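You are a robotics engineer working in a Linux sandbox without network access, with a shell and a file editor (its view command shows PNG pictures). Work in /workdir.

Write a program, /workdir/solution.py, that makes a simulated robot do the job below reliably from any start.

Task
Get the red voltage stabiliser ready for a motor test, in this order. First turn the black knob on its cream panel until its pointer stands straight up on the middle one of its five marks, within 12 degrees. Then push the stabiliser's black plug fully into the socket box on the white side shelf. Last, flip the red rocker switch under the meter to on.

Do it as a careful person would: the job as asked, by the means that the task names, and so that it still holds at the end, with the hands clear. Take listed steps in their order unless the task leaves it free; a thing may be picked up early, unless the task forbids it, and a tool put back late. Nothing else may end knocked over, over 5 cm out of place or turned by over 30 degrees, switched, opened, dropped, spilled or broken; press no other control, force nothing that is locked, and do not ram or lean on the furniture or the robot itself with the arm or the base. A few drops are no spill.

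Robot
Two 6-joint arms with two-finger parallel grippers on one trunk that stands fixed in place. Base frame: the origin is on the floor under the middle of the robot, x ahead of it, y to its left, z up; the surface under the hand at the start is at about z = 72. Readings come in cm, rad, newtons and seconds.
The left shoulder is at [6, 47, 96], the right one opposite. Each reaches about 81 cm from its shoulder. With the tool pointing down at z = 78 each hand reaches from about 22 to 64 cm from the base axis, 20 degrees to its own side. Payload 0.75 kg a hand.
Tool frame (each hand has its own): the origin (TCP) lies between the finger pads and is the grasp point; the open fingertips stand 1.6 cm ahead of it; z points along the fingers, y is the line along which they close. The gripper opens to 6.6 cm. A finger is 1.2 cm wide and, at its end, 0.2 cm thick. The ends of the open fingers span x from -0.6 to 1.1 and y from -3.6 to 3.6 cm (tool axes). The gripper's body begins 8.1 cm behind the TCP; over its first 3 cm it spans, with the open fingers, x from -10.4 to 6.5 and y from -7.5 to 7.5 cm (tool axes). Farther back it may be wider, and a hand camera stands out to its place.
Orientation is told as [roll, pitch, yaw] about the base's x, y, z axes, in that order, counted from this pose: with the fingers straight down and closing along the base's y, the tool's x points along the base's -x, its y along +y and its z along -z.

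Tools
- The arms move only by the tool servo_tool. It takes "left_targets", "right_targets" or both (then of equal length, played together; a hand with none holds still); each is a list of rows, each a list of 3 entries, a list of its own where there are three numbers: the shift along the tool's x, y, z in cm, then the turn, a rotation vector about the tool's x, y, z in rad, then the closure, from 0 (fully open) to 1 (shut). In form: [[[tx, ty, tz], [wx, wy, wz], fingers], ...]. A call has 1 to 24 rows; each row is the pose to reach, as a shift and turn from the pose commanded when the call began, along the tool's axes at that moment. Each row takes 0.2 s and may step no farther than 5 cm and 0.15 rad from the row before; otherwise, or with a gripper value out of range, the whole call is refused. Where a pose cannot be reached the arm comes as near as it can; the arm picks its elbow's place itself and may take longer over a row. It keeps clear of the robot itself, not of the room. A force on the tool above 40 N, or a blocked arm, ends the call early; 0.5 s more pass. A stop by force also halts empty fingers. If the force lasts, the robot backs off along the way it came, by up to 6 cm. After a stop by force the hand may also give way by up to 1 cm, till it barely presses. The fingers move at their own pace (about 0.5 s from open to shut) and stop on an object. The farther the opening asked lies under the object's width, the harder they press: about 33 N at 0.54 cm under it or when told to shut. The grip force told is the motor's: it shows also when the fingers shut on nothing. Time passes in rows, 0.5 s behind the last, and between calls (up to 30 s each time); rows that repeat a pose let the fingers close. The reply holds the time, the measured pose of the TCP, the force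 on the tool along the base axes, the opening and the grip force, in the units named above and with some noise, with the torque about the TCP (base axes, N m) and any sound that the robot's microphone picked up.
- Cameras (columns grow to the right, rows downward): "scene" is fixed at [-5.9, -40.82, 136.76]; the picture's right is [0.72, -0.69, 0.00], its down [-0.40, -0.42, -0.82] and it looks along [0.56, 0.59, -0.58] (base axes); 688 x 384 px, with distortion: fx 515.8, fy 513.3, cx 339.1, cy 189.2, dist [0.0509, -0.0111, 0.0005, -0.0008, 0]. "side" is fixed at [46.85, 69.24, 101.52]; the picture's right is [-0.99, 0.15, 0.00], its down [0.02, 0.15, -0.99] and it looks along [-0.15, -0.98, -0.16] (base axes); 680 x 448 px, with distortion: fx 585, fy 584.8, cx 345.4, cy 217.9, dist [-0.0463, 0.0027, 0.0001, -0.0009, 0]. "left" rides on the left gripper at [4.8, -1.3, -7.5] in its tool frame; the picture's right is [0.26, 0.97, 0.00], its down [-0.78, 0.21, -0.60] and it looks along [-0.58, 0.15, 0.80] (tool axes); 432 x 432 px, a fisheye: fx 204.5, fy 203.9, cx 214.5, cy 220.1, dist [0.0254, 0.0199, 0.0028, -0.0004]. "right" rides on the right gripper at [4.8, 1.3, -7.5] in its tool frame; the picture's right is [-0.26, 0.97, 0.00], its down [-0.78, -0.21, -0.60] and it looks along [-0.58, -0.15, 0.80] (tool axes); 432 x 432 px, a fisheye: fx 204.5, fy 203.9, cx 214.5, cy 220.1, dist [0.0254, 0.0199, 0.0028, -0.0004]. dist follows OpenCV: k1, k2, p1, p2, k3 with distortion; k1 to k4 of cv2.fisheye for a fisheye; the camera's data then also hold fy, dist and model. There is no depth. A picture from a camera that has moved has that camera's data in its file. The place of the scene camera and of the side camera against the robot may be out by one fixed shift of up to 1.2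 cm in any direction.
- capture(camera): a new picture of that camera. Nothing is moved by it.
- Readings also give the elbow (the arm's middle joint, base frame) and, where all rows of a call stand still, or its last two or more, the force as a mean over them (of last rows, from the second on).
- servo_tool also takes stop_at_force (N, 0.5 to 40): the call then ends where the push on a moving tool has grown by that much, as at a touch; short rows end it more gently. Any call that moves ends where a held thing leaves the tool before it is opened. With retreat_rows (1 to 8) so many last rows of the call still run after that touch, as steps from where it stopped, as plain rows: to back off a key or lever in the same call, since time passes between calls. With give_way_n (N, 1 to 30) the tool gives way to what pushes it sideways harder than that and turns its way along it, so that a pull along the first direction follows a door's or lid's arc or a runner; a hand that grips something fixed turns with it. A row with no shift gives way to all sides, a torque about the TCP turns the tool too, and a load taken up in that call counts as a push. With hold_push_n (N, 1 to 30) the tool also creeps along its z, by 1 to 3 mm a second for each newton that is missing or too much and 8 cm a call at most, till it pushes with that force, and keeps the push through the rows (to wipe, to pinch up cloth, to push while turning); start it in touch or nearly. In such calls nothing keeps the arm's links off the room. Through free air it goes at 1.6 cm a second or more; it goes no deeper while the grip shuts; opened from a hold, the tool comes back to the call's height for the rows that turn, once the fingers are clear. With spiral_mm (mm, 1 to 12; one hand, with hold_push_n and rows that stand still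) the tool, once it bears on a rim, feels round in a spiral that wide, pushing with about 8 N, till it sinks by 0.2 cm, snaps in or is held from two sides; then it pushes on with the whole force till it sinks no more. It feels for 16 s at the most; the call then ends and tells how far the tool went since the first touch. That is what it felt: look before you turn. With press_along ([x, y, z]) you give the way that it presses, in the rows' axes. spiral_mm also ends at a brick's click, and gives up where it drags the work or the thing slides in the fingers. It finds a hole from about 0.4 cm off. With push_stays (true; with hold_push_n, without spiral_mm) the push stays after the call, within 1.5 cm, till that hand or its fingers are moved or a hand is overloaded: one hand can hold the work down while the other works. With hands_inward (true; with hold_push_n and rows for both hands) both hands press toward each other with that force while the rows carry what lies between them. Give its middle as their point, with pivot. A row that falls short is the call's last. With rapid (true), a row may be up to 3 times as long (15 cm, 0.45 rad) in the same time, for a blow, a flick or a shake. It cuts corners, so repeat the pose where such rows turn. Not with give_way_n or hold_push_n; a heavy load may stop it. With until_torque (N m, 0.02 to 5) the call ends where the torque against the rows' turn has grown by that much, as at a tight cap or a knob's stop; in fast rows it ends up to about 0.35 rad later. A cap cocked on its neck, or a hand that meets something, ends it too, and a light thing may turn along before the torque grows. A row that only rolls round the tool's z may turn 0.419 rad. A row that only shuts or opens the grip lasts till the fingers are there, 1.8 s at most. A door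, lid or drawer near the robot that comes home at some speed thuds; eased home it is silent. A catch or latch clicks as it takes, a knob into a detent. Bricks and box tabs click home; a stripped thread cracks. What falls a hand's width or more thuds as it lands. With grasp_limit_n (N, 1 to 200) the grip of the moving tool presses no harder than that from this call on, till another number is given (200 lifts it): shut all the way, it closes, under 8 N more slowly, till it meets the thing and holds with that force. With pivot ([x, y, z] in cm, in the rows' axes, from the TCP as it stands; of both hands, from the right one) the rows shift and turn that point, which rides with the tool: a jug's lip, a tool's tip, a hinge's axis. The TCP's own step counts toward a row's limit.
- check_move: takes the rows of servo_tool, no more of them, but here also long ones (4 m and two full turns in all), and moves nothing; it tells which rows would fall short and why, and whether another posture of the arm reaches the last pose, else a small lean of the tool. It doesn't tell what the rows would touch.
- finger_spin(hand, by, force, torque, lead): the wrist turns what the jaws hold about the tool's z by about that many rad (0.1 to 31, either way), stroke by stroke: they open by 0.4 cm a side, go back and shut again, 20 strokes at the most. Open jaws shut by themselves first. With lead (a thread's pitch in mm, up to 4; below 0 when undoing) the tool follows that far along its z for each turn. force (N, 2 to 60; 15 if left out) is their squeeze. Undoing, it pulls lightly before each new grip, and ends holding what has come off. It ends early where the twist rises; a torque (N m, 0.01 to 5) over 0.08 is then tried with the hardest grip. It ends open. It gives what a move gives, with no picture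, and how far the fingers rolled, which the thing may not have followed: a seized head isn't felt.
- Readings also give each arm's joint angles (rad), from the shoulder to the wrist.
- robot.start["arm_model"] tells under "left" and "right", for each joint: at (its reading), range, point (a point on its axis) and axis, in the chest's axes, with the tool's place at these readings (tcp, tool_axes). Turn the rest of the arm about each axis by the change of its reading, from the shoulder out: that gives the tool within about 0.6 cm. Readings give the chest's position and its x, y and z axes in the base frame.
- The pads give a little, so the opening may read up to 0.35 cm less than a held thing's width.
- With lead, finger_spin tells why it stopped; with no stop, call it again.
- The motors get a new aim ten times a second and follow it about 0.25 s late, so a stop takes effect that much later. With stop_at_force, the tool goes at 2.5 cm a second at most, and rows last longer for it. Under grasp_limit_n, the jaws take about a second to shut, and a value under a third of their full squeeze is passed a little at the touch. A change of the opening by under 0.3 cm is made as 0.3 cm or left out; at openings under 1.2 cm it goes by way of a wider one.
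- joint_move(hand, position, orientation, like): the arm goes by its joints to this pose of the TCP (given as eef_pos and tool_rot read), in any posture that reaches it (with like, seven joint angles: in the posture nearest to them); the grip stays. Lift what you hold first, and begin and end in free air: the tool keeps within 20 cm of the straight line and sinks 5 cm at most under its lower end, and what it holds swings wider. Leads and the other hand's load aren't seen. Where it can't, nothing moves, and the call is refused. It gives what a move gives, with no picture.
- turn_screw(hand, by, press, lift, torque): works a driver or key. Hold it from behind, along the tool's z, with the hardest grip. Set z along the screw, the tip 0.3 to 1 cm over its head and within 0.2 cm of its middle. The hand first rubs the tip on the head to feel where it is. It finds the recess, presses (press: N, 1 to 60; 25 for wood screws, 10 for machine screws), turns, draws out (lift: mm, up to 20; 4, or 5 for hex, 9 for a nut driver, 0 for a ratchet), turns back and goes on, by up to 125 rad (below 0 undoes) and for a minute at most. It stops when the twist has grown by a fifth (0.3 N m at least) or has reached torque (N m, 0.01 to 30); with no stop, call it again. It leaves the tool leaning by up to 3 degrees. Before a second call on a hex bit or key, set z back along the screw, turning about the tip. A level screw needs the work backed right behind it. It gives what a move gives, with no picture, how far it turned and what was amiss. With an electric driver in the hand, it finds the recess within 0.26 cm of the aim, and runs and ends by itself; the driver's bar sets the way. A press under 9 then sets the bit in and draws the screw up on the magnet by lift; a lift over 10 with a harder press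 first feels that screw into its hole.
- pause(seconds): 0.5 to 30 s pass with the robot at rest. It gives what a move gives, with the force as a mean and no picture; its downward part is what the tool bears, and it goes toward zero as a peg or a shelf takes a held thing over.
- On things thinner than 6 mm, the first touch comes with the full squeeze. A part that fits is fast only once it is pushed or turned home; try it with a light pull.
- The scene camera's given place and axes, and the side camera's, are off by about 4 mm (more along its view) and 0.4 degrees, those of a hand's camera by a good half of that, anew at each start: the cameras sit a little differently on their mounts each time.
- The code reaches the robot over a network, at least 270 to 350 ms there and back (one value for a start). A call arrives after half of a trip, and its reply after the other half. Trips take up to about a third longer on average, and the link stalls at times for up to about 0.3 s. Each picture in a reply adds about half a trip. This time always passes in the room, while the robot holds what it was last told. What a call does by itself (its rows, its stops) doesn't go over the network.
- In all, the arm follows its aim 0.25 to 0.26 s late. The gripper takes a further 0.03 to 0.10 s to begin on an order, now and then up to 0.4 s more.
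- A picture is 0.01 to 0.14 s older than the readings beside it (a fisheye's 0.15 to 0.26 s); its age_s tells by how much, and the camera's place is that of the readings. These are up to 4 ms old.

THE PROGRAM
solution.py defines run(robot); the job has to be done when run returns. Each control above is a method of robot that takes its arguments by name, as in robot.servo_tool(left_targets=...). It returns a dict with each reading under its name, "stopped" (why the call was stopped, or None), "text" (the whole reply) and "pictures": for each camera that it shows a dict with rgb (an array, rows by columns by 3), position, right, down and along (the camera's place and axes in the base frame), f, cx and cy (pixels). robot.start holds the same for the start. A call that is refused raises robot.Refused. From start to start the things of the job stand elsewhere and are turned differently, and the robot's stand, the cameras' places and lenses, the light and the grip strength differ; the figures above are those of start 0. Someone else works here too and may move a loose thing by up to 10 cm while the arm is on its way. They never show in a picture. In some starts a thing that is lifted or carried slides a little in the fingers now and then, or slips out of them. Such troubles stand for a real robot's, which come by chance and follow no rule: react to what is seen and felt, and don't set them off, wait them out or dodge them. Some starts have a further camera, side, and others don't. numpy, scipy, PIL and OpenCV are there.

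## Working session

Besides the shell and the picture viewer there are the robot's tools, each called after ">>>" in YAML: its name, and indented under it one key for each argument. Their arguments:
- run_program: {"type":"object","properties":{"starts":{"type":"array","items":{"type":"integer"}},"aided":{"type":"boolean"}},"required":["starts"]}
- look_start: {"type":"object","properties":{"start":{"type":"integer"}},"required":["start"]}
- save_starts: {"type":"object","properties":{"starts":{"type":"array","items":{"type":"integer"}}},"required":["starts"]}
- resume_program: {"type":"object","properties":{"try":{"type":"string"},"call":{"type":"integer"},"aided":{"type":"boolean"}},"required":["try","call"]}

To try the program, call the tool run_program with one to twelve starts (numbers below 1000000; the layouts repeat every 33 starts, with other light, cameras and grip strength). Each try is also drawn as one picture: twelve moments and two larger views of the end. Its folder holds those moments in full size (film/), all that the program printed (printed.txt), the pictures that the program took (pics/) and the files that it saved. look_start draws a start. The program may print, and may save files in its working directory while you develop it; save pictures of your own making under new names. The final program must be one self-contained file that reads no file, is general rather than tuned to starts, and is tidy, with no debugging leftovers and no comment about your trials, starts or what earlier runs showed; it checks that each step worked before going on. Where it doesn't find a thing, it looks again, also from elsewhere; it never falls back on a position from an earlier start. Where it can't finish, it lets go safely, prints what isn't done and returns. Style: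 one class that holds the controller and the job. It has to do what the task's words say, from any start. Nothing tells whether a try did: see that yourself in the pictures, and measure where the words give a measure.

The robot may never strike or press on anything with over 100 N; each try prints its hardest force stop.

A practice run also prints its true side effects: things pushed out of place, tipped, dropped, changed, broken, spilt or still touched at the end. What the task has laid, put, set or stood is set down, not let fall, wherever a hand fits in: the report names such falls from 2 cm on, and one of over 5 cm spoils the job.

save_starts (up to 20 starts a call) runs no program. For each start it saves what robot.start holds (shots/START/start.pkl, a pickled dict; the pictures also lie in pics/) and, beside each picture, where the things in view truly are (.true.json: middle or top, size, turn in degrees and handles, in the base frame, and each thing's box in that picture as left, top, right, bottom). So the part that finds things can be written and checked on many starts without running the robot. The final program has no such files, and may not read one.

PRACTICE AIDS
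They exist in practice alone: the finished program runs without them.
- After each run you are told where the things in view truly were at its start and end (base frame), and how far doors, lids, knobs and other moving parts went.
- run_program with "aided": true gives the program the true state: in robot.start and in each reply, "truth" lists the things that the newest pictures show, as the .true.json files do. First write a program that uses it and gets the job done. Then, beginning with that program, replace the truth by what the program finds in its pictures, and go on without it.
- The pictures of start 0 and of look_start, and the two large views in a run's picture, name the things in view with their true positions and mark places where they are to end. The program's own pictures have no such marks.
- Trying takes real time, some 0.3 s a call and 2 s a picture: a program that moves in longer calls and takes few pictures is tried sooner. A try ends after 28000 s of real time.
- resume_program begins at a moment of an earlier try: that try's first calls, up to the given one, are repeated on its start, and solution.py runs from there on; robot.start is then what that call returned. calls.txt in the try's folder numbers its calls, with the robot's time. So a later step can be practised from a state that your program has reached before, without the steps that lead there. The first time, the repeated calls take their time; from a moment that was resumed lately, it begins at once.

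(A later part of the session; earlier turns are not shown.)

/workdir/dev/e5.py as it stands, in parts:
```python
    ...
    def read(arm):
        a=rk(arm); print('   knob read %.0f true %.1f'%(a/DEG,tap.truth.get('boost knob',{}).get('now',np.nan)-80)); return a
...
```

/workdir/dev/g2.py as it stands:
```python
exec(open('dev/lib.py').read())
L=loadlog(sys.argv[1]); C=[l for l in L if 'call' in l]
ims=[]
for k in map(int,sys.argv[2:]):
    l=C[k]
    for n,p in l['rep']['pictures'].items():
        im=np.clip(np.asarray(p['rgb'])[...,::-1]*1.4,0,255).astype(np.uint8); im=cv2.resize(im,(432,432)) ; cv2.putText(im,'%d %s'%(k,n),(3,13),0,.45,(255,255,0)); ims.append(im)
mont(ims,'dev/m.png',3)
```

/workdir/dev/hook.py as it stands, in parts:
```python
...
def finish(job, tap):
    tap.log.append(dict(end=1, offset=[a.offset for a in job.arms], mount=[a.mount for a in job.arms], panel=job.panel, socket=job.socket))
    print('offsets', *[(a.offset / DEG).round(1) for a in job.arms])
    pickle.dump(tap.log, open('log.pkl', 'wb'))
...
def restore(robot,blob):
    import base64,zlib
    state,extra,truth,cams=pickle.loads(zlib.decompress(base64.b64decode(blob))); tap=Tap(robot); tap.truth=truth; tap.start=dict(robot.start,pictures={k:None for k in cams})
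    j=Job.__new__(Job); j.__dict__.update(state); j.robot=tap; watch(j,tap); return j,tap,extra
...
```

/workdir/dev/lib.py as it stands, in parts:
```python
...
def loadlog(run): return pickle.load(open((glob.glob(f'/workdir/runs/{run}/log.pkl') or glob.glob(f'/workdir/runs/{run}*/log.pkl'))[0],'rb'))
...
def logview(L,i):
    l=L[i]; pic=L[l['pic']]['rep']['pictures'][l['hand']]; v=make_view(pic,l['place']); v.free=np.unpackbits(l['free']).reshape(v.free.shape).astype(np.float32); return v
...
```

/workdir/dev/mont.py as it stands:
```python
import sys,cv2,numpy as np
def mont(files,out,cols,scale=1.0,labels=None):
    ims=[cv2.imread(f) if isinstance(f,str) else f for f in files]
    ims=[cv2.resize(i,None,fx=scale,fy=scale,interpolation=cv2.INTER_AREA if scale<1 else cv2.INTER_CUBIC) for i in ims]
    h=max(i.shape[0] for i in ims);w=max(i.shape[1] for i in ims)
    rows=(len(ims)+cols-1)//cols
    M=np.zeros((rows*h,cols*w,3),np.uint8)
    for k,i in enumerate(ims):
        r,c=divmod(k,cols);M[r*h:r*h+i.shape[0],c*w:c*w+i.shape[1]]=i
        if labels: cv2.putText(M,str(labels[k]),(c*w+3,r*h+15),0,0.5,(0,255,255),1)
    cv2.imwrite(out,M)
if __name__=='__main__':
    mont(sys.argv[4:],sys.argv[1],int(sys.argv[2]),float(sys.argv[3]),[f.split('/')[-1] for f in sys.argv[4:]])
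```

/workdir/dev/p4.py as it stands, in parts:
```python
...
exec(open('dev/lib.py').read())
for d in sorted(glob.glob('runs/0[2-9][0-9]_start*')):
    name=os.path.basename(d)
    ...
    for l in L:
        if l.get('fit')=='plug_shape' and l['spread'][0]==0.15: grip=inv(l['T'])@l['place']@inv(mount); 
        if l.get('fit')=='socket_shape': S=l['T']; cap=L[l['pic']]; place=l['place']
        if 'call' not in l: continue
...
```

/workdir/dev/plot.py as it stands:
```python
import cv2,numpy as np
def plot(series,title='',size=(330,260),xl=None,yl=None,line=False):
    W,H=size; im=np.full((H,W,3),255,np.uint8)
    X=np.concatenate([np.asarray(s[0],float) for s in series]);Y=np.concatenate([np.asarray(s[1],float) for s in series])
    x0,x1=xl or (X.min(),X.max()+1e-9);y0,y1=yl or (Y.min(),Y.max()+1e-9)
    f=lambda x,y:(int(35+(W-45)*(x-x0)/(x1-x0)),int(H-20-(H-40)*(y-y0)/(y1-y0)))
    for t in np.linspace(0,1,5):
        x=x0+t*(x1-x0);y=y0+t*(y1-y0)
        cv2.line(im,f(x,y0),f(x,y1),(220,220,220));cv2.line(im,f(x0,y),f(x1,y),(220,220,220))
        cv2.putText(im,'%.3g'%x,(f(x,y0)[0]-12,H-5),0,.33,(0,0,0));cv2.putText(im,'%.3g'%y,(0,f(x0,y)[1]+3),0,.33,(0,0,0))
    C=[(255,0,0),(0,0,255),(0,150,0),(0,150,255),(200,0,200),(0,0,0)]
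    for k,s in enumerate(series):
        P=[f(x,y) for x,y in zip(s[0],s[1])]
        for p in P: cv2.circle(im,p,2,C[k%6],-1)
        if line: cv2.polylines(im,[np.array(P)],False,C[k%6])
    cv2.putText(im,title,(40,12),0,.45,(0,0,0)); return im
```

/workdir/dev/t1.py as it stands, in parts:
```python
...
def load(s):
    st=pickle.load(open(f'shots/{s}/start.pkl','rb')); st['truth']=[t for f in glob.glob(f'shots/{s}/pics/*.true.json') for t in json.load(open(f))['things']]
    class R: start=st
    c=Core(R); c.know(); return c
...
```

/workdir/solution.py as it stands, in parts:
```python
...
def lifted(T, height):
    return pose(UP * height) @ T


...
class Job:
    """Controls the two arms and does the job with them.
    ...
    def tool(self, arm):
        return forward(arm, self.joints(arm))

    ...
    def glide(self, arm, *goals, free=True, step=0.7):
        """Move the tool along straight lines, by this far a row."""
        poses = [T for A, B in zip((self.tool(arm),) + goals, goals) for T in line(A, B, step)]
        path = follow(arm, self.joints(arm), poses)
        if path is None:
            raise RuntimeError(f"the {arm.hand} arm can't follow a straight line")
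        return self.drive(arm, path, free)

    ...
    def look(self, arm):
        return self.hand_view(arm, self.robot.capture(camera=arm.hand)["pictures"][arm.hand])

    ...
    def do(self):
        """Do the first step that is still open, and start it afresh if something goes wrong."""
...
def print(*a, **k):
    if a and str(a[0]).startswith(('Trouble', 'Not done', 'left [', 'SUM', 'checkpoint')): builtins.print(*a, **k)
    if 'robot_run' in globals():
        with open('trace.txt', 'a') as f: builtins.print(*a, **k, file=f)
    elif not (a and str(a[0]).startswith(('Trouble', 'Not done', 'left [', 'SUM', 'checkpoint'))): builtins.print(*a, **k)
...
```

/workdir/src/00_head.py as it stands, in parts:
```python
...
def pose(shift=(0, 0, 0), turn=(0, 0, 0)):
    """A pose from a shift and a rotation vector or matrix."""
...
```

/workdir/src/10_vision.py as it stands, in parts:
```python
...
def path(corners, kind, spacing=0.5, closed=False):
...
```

View /workdir/dev/m.png

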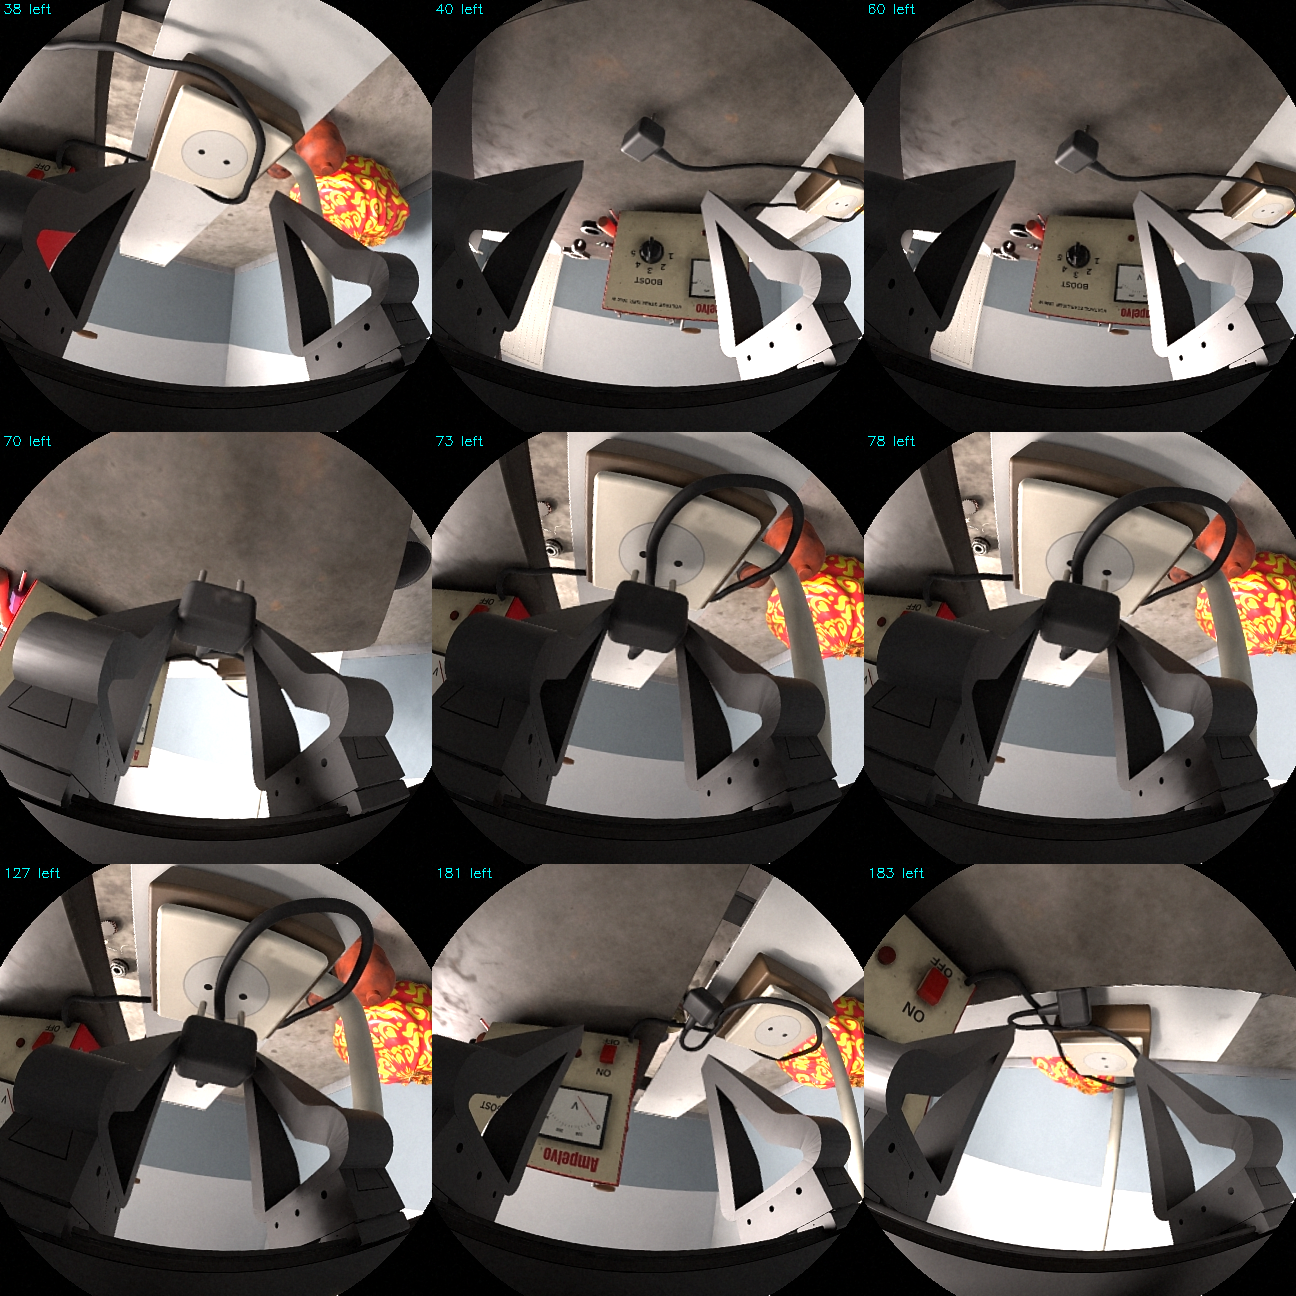

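```bash
cd /workdir; cat > dev/g3.py <<'E'
# rectified socket face at the first aiming picture of each run
exec(open('dev/lib.py').read())
ims=[];seen=set()
for d in sorted(glob.glob('runs/0[2-9][0-9]_start*'))[::-1]:
    name=os.path.basename(d); s=int(name.split('start')[1])
    if s%33 in seen and s!=131 and s%33!=32: continue
    try: L=loadlog(name)
    except Exception as e: continue
    ids=[i for i,l in enumerate(L) if l.get('fit')=='socket_shape' and L[i-1].get('fit')=='plug_shape']
    if not ids: continue
    seen.add(s%33)
    i=ids[0]; v=logview(L,i)
    im=np.clip(v.rgb[:330,40:400,::-1]*1.4,0,255).astype(np.uint8); im=cv2.resize(im,(216,198)); cv2.putText(im,'%d (%d)'%(s,s%33),(3,13),0,.45,(255,255,0)); ims.append((s%33,im))
ims.sort(key=lambda t:t[0])
mont([i for _,i in ims],'dev/m.png',6)
E
python dev/g3.py
```

```text
(no output)
```

View /workdir/dev/m.png

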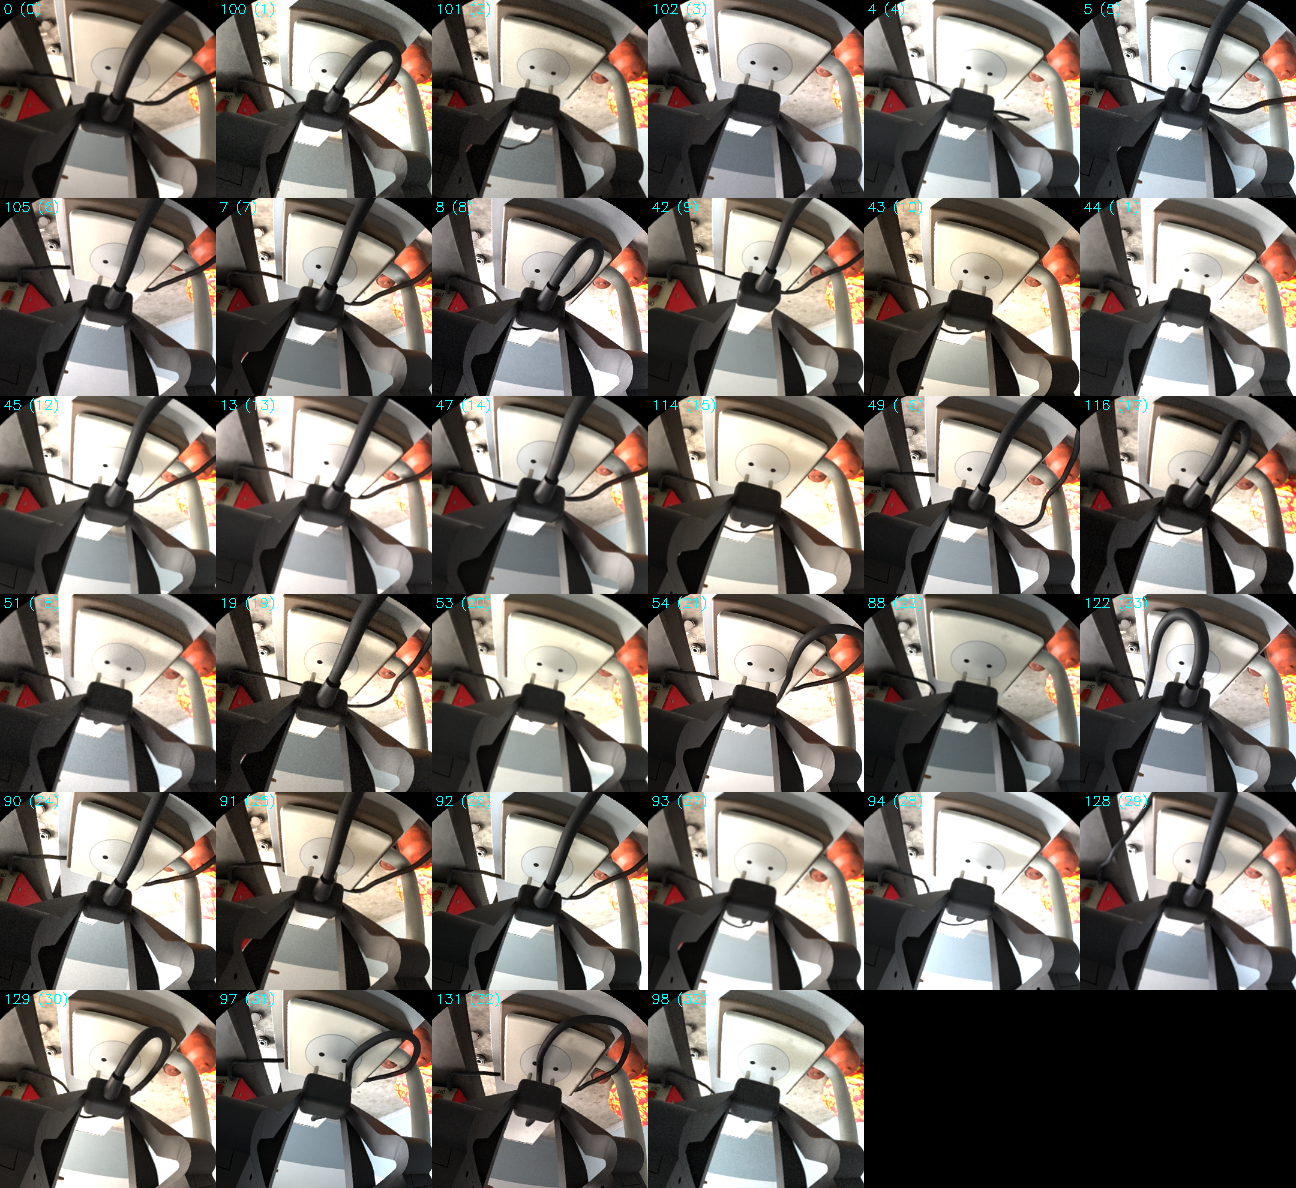

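```bash
cd /workdir; cat dev/resume.sh; cat > dev/replay.py <<'E'
# replay a logged run offline up to a call, and write the job's state as a blob for resume_program
import sys,pickle,zlib,base64,glob,os
run,stop=sys.argv[1],int(sys.argv[2])
src=open(f'/workdir/runs/{run}/solution.py').read().split('# ---- development hooks')[0]
exec(src)
C=[l for l in pickle.load(open(f'/workdir/runs/{run}/log.pkl','rb')) if 'call' in l]
class Halt(BaseException): pass
class R:
    class Refused(Exception): pass
    start=C[0]['rep']; k=0
    def __getattr__(self,name):
        def call(**kw):
            if self.k>=stop: raise Halt
            self.k+=1; l=C[self.k]; assert l['call']==name,(self.k,name,l['call'])
            return l['rep']
        return call
r=R(); j=Job(r)
try: j.do()
except Halt: pass
state={k:v for k,v in j.__dict__.items() if k!='robot' and not callable(v)}; state['now']={k:v for k,v in j.now.items() if k not in('pictures','truth')}
blob=base64.b64encode(zlib.compress(pickle.dumps((state,{}, {},list(r.start['pictures']))))).decode()
open(f'/workdir/dev/blob_{run}_{stop}.txt','w').write(blob); print(len(blob))
E
time python dev/replay.py 030_start131 78; sed -n 70,84p runs/030_start131/calls.txt | cut -c1-150
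```

```text
#!/bin/bash
# resume.sh run checkpoint script
cd /workdir; cat src/*.py dev/hook.py dev/$3.py > solution.py
python - $1 $2 <<'PY'
import sys,pickle,base64,zlib
L=pickle.load(open(f'runs/{sys.argv[1]}/log.pkl','rb')); l=[l for l in L if l.get('checkpoint')==sys.argv[2]][int(0)]
open('solution.py','a').write('\nBLOB=%r\n'%base64.b64encode(zlib.compress(l['state']))); print('call',l['at'])
PY
70 200.6 s capture
71 206.4 s servo_tool
72 208.1 s servo_tool
73 208.5 s capture
74 211.2 s servo_tool
75 212.7 s servo_tool
76 214.2 s servo_tool
77 215.8 s servo_tool
78 216.3 s capture
79 219.4 s servo_tool
80 220.9 s servo_tool
81 222.7 s servo_tool
82 224.2 s servo_tool
83 225.9 s servo_tool
84 227.6 s servo_toolTraceback (most recent call last):
  File "/workdir/dev/replay.py", line 6, in <module>
    C=[l for l in pickle.load(open(f'/workdir/runs/{run}/log.pkl','rb')) if 'call' in l]
                              ~~~~^^^^^^^^^^^^^^^^^^^^^^^^^^^^^^^^^^^^^
FileNotFoundError: [Errno 2] No such file or directory: '/workdir/runs/<function run at 0x7f5629d96340>/log.pkl'

real	0m0.723s
user	0m0.845s
sys	0m0.068s
```

```bash
cd /workdir; sed -i 's/^run,stop=/RUN,stop=/; s/{run}/{RUN}/g' dev/replay.py; time python dev/replay.py 030_start131 78
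cat > dev/x1.py <<'E'
def run(robot):
    j,tap,_=restore(robot,BLOB); arm=j.left
    try:
        T=j.tool(arm); j.look(arm)
        for h in (8,16):
            j.glide(arm,lifted(T,h),step=1.5); j.look(arm); j.robot.capture(camera='scene'); print(j.now['left_contact_force'])
        j.glide(arm,lifted(T,8),step=1.5); j.look(arm)
        j.glide(arm,T,step=1.5); j.look(arm); j.robot.capture(camera='scene')
    finally: finish(j,tap)
E
cat > dev/xb.sh <<'E'
#!/bin/bash
cd /workdir; cat src/*.py dev/hook.py dev/$1.py > solution.py; echo "BLOB='$(cat dev/blob_$2.txt)'" >> solution.py
E
chmod +x dev/xb.sh; dev/xb.sh x1 030_start131_78
```

```text
6004
real	0m43.069s
user	0m42.161s
sys	0m1.083s
```

>>> resume_program:
  try: "030_start131"
  call: 78

```text
start 131: the program ran to its end; ended at 232 s after 12 calls; force stops 0; side effects: stabiliser plug is still touched; picture: runs/031_start131/film.png
truly, at the start (base frame, cm): boost knob middle [44.1, -12.6, 79.6], turned to 0.0 degrees (shut 0.0, open 160.0); stabiliser plug middle [32.6, -0.9, 74.0], turned 94.0 degrees; socket middle [57.3, 13.4, 72.5], turned 45.0 degrees; stabiliser switch middle [51.9, -4.0, 75.6], turned to -12.0 degrees (shut -12.0, open 12.0); voltage stabiliser middle [58.6, -19.3, 80.6], turned 50.0 degrees; purple slot pick middle [44.4, -23.1, 73.0], turned 140.0 degrees; bearing cup middle [41.9, -30.9, 72.8], turned 45.0 degrees; wooden tool handle middle [48.3, -29.1, 73.3], turned 146.0 degrees; insulation film square middle [25.2, -32.3, 72.0], its own corners [[26.6, -33.2, 72.0], [26.2, -31.0, 72.0], [23.9, -31.4, 72.0], [24.3, -33.7, 72.0]], 100% lying open; steel pin middle [45.1, -37.0, 72.1], turned 45.0 degrees; insulation film square middle [27.4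, -35.6, 72.0], its own corners [[27.5, -37.2, 72.0], [29.0, -35.5, 72.0], [27.2, -33.9, 72.0], [25.7, -35.7, 72.0]], 100% lying open; stabiliser cord middle [51.7, 7.8, 73.0]; insulation film square middle [22.7, -34.9, 72.0], its own corners [[23.7, -36.2, 72.0], [24.0, -33.9, 72.0], [21.6, -33.6, 72.0], [21.4, -35.9, 72.0]], 100% lying open; insulation film square middle [24.8, -38.1, 72.0], its own corners [[24.5, -39.7, 72.0], [26.4, -38.5, 72.0], [25.2, -36.5, 72.0], [23.2, -37.7, 72.0]], 100% lying open; capacitor with a cream lead middle [55.7, -34.0, 73.5], turned 146.0 degrees; gas lighter middle [53.7, -39.1, 72.6], turned 7.0 degrees
truly, at the end (base frame, cm): boost knob middle [44.1, -12.6, 79.6], turned to 80.0 degrees (shut 0.0, open 160.0); stabiliser plug middle [57.6, 12.7, 76.1], turned 45.0 degrees; socket middle [57.3, 13.4, 72.5], turned 45.0 degrees; stabiliser switch middle [51.9, -4.0, 75.6], turned to -12.0 degrees (shut -12.0, open 12.0); stabiliser cord middle [59.0, 11.0, 72.7]; voltmeter needle middle [51.1, -4.6, 82.3], turned to -0.0 degrees (shut 0.0, open 90.0); insulation film square middle [24.8, -38.1, 72.0], its own corners [[24.5, -39.7, 72.0], [26.4, -38.5, 72.0], [25.2, -36.5, 72.0], [23.2, -37.7, 72.0]], 100% lying open; insulation film square middle [27.4, -35.6, 72.0], its own corners [[27.5, -37.2, 72.0], [29.0, -35.5, 72.0], [27.2, -33.9, 72.0], [25.7, -35.7, 72.0]], 100% lying open; insulation film square middle [22.3, -40.7, 72.0], its own corners [[21.5, -42.1, 72.0], [23.7, -41.5, 72.0], [23.1, -39.2, 72.0], [20.8, -39.8, 72.0]], 100% lying open; voltage stabiliser middle [58.6, -19.3, 80.6], turned 50.0 degrees; insulation film square middle [22.7, -34.9, 72.0], its own corners [[23.7, -36.2, 72.0], [24.0, -33.9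, 72.0], [21.6, -33.6, 72.0], [21.4, -35.9, 72.0]], 100% lying open; insulation film square middle [25.2, -32.3, 72.0], its own corners [[26.6, -33.2, 72.0], [26.2, -31.0, 72.0], [23.9, -31.4, 72.0], [24.3, -33.7, 72.0]], 100% lying open; insulation film square middle [20.1, -37.4, 72.0], its own corners [[20.8, -38.9, 72.0], [21.7, -36.8, 72.0], [19.5, -35.9, 72.0], [18.6, -38.0, 72.0]], 100% lying open; ball bearing middle [17.7, -42.1, 72.5], turned 45.0 degrees; ball bearing middle [15.5, -46.0, 72.5], turned 45.0 degrees; bearing cup middle [41.9, -30.9, 72.8], turned 45.0 degrees
truly, parts that move: boost knob turns from 0 (shut) to 160 (open) degrees: 0 at the start, 0 to 81 on the way, 80 at the end; stabiliser switch turns from -12 (shut) to 12 (open) degrees: -12 at the start, -12 to -12 on the way, -12 at the end; voltmeter needle turns from 0 (shut) to 90 (open) degrees: -0 at the start, -0 to -0 on the way, -0 at the end
```

```bash
cd /workdir; cat runs/031_start131/trace.txt; python dev/g2.py 031_start131 1 3 4 6 7 9 11 12
```

```text
[0.3, -0.8, -10.1]
[0.9, -0.3, -10.6]
offsets [-0.   0.1  0.   1.3  0.8 -1.8] [ 0. -0.  0. -0. -0.  0.]
```

View /workdir/dev/m.png

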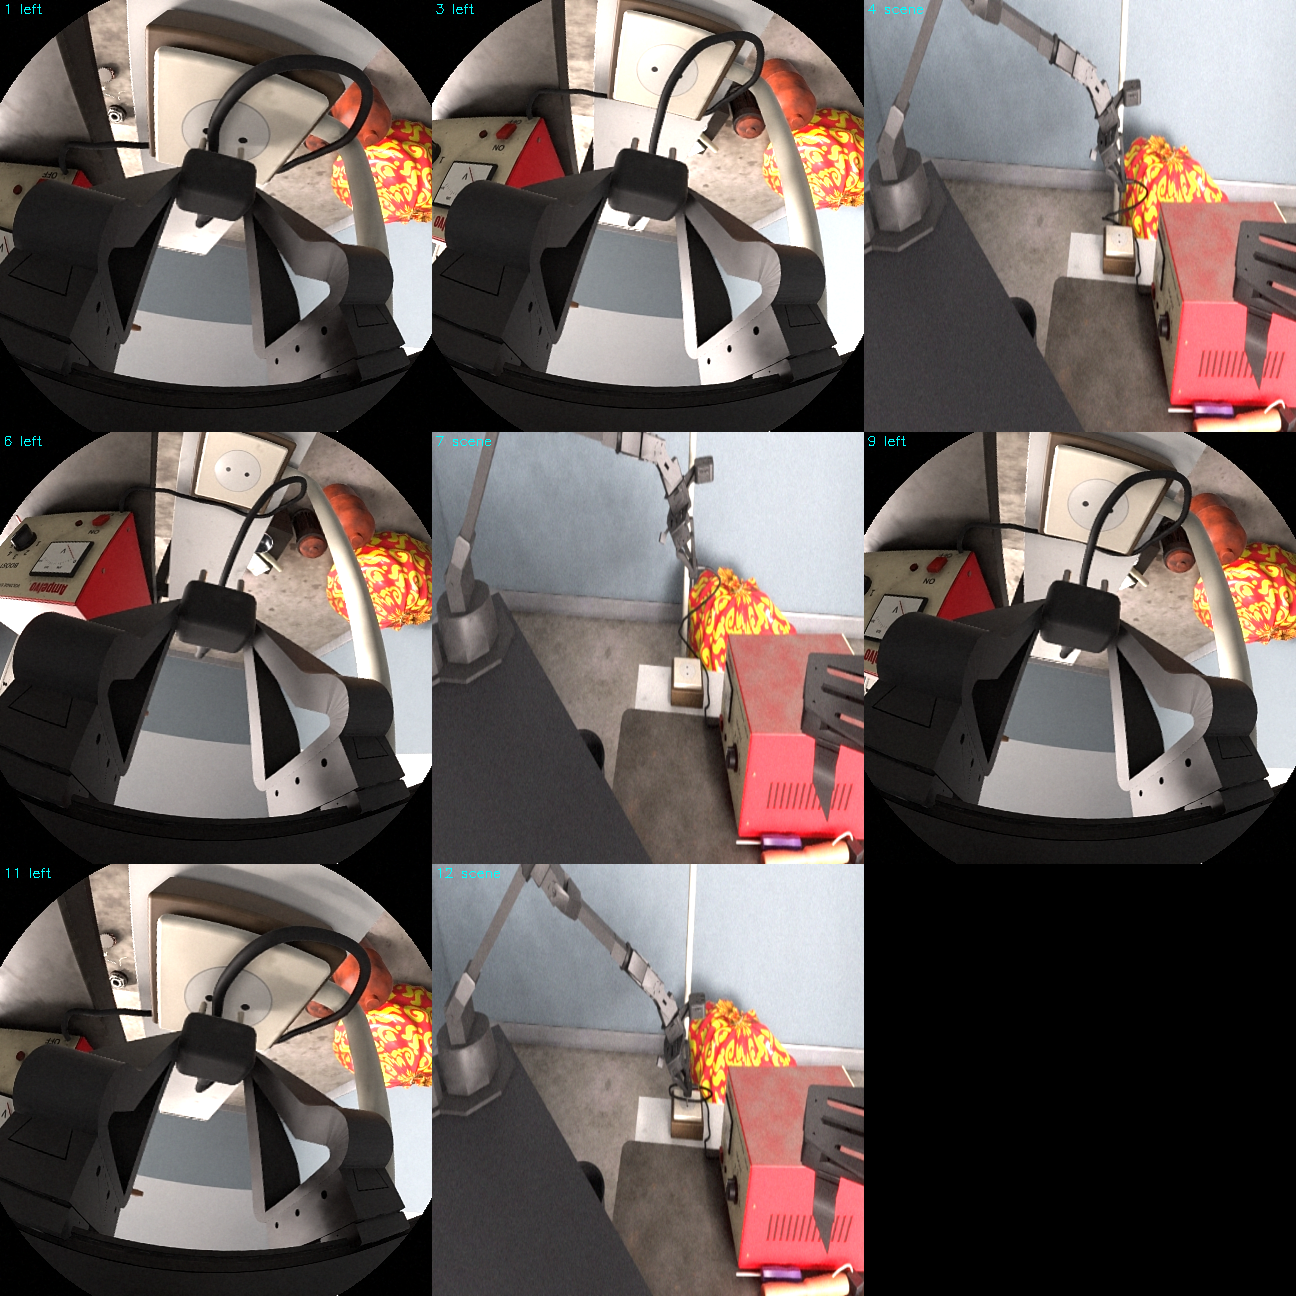

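```bash
cd /workdir; cat > dev/x1.py <<'E'
def run(robot):
    j,tap,_=restore(robot,BLOB); arm=j.left
    try:
        T=j.tool(arm); X,Y=j.socket[:3,0],j.socket[:3,1]
        for d in (-6*X,-7*Y):
            try:
                j.glide(arm,lifted(T,12),pose(d)@lifted(T,12),step=1.5); j.glide(arm,pose(d)@T,step=1.5); j.look(arm); print(j.now['left_contact_force'])
                j.glide(arm,pose(d/2)@lifted(T,-0.4),step=1); j.look(arm)
                j.glide(arm,lifted(T,-0.4),step=1); j.look(arm); print(j.now['left_contact_force'])
            except RuntimeError as e: print('Trouble',e)
    finally: finish(j,tap)
E
dev/xb.sh x1 030_start131_78
```

```text
(no output)
```

>>> resume_program:
  try: "030_start131"
  call: 78

```text
start 131: the program ran to its end; ended at 230 s after 7 calls; force stops 0; side effects: stabiliser plug is still touched; picture: runs/032_start131/film.png
truly, at the start (base frame, cm): boost knob middle [44.1, -12.6, 79.6], turned to 0.0 degrees (shut 0.0, open 160.0); stabiliser plug middle [32.6, -0.9, 74.0], turned 94.0 degrees; socket middle [57.3, 13.4, 72.5], turned 45.0 degrees; stabiliser switch middle [51.9, -4.0, 75.6], turned to -12.0 degrees (shut -12.0, open 12.0); voltage stabiliser middle [58.6, -19.3, 80.6], turned 50.0 degrees; purple slot pick middle [44.4, -23.1, 73.0], turned 140.0 degrees; bearing cup middle [41.9, -30.9, 72.8], turned 45.0 degrees; wooden tool handle middle [48.3, -29.1, 73.3], turned 146.0 degrees; insulation film square middle [25.2, -32.3, 72.0], its own corners [[26.6, -33.2, 72.0], [26.2, -31.0, 72.0], [23.9, -31.4, 72.0], [24.3, -33.7, 72.0]], 100% lying open; steel pin middle [45.1, -37.0, 72.1], turned 45.0 degrees; insulation film square middle [27.4, -35.6, 72.0], its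 own corners [[27.5, -37.2, 72.0], [29.0, -35.5, 72.0], [27.2, -33.9, 72.0], [25.7, -35.7, 72.0]], 100% lying open; stabiliser cord middle [51.7, 7.8, 73.0]; insulation film square middle [22.7, -34.9, 72.0], its own corners [[23.7, -36.2, 72.0], [24.0, -33.9, 72.0], [21.6, -33.6, 72.0], [21.4, -35.9, 72.0]], 100% lying open; insulation film square middle [24.8, -38.1, 72.0], its own corners [[24.5, -39.7, 72.0], [26.4, -38.5, 72.0], [25.2, -36.5, 72.0], [23.2, -37.7, 72.0]], 100% lying open; capacitor with a cream lead middle [55.7, -34.0, 73.5], turned 146.0 degrees; gas lighter middle [53.7, -39.1, 72.6], turned 7.0 degrees
truly, at the end (base frame, cm): boost knob middle [44.1, -12.6, 79.6], turned to 80.0 degrees (shut 0.0, open 160.0); stabiliser plug middle [57.9, 12.4, 75.9], turned 45.0 degrees; socket middle [57.3, 13.4, 72.5], turned 45.0 degrees; stabiliser switch middle [51.9, -4.0, 75.6], turned to -12.0 degrees (shut -12.0, open 12.0); stabiliser cord middle [59.2, 11.3, 72.8]; voltmeter needle middle [51.1, -4.6, 82.3], turned to -0.0 degrees (shut 0.0, open 90.0); insulation film square middle [24.8, -38.1, 72.0], its own corners [[24.5, -39.7, 72.0], [26.4, -38.5, 72.0], [25.2, -36.5, 72.0], [23.2, -37.7, 72.0]], 100% lying open; insulation film square middle [27.4, -35.6, 72.0], its own corners [[27.5, -37.2, 72.0], [29.0, -35.5, 72.0], [27.2, -33.9, 72.0], [25.7, -35.7, 72.0]], 100% lying open; voltage stabiliser middle [58.6, -19.3, 80.6], turned 50.0 degrees; insulation film square middle [22.3, -40.7, 72.0], its own corners [[21.5, -42.1, 72.0], [23.7, -41.5, 72.0], [23.1, -39.2, 72.0], [20.8, -39.8, 72.0]], 100% lying open; insulation film square middle [22.7, -34.9, 72.0], its own corners [[23.7, -36.2, 72.0], [24.0, -33.9, 72.0], [21.6, -33.6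, 72.0], [21.4, -35.9, 72.0]], 100% lying open; insulation film square middle [25.2, -32.3, 72.0], its own corners [[26.6, -33.2, 72.0], [26.2, -31.0, 72.0], [23.9, -31.4, 72.0], [24.3, -33.7, 72.0]], 100% lying open; insulation film square middle [20.1, -37.4, 72.0], its own corners [[20.8, -38.9, 72.0], [21.7, -36.8, 72.0], [19.5, -35.9, 72.0], [18.6, -38.0, 72.0]], 100% lying open; ball bearing middle [17.7, -42.1, 72.5], turned 45.0 degrees; ball bearing middle [15.5, -46.0, 72.5], turned 45.0 degrees; bearing cup middle [41.9, -30.9, 72.8], turned 45.0 degrees
truly, parts that move: boost knob turns from 0 (shut) to 160 (open) degrees: 0 at the start, 0 to 80 on the way, 80 at the end; stabiliser switch turns from -12 (shut) to 12 (open) degrees: -12 at the start, -12 to -12 on the way, -12 at the end; voltmeter needle turns from 0 (shut) to 90 (open) degrees: -0 at the start, -0 to -0 on the way, -0 at the end
Trouble the left arm can't follow a straight line
```

```bash
cd /workdir; cat runs/032_start131/trace.txt; python dev/g2.py 032_start131 3 5 7
```

```text
[-1.3, 0.3, 5.9]
[-16.7, 6.1, 5.0]
Trouble the left arm can't follow a straight line
offsets [-0.   0.1  0.   1.3  0.8 -1.8] [ 0. -0.  0. -0. -0.  0.]
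```

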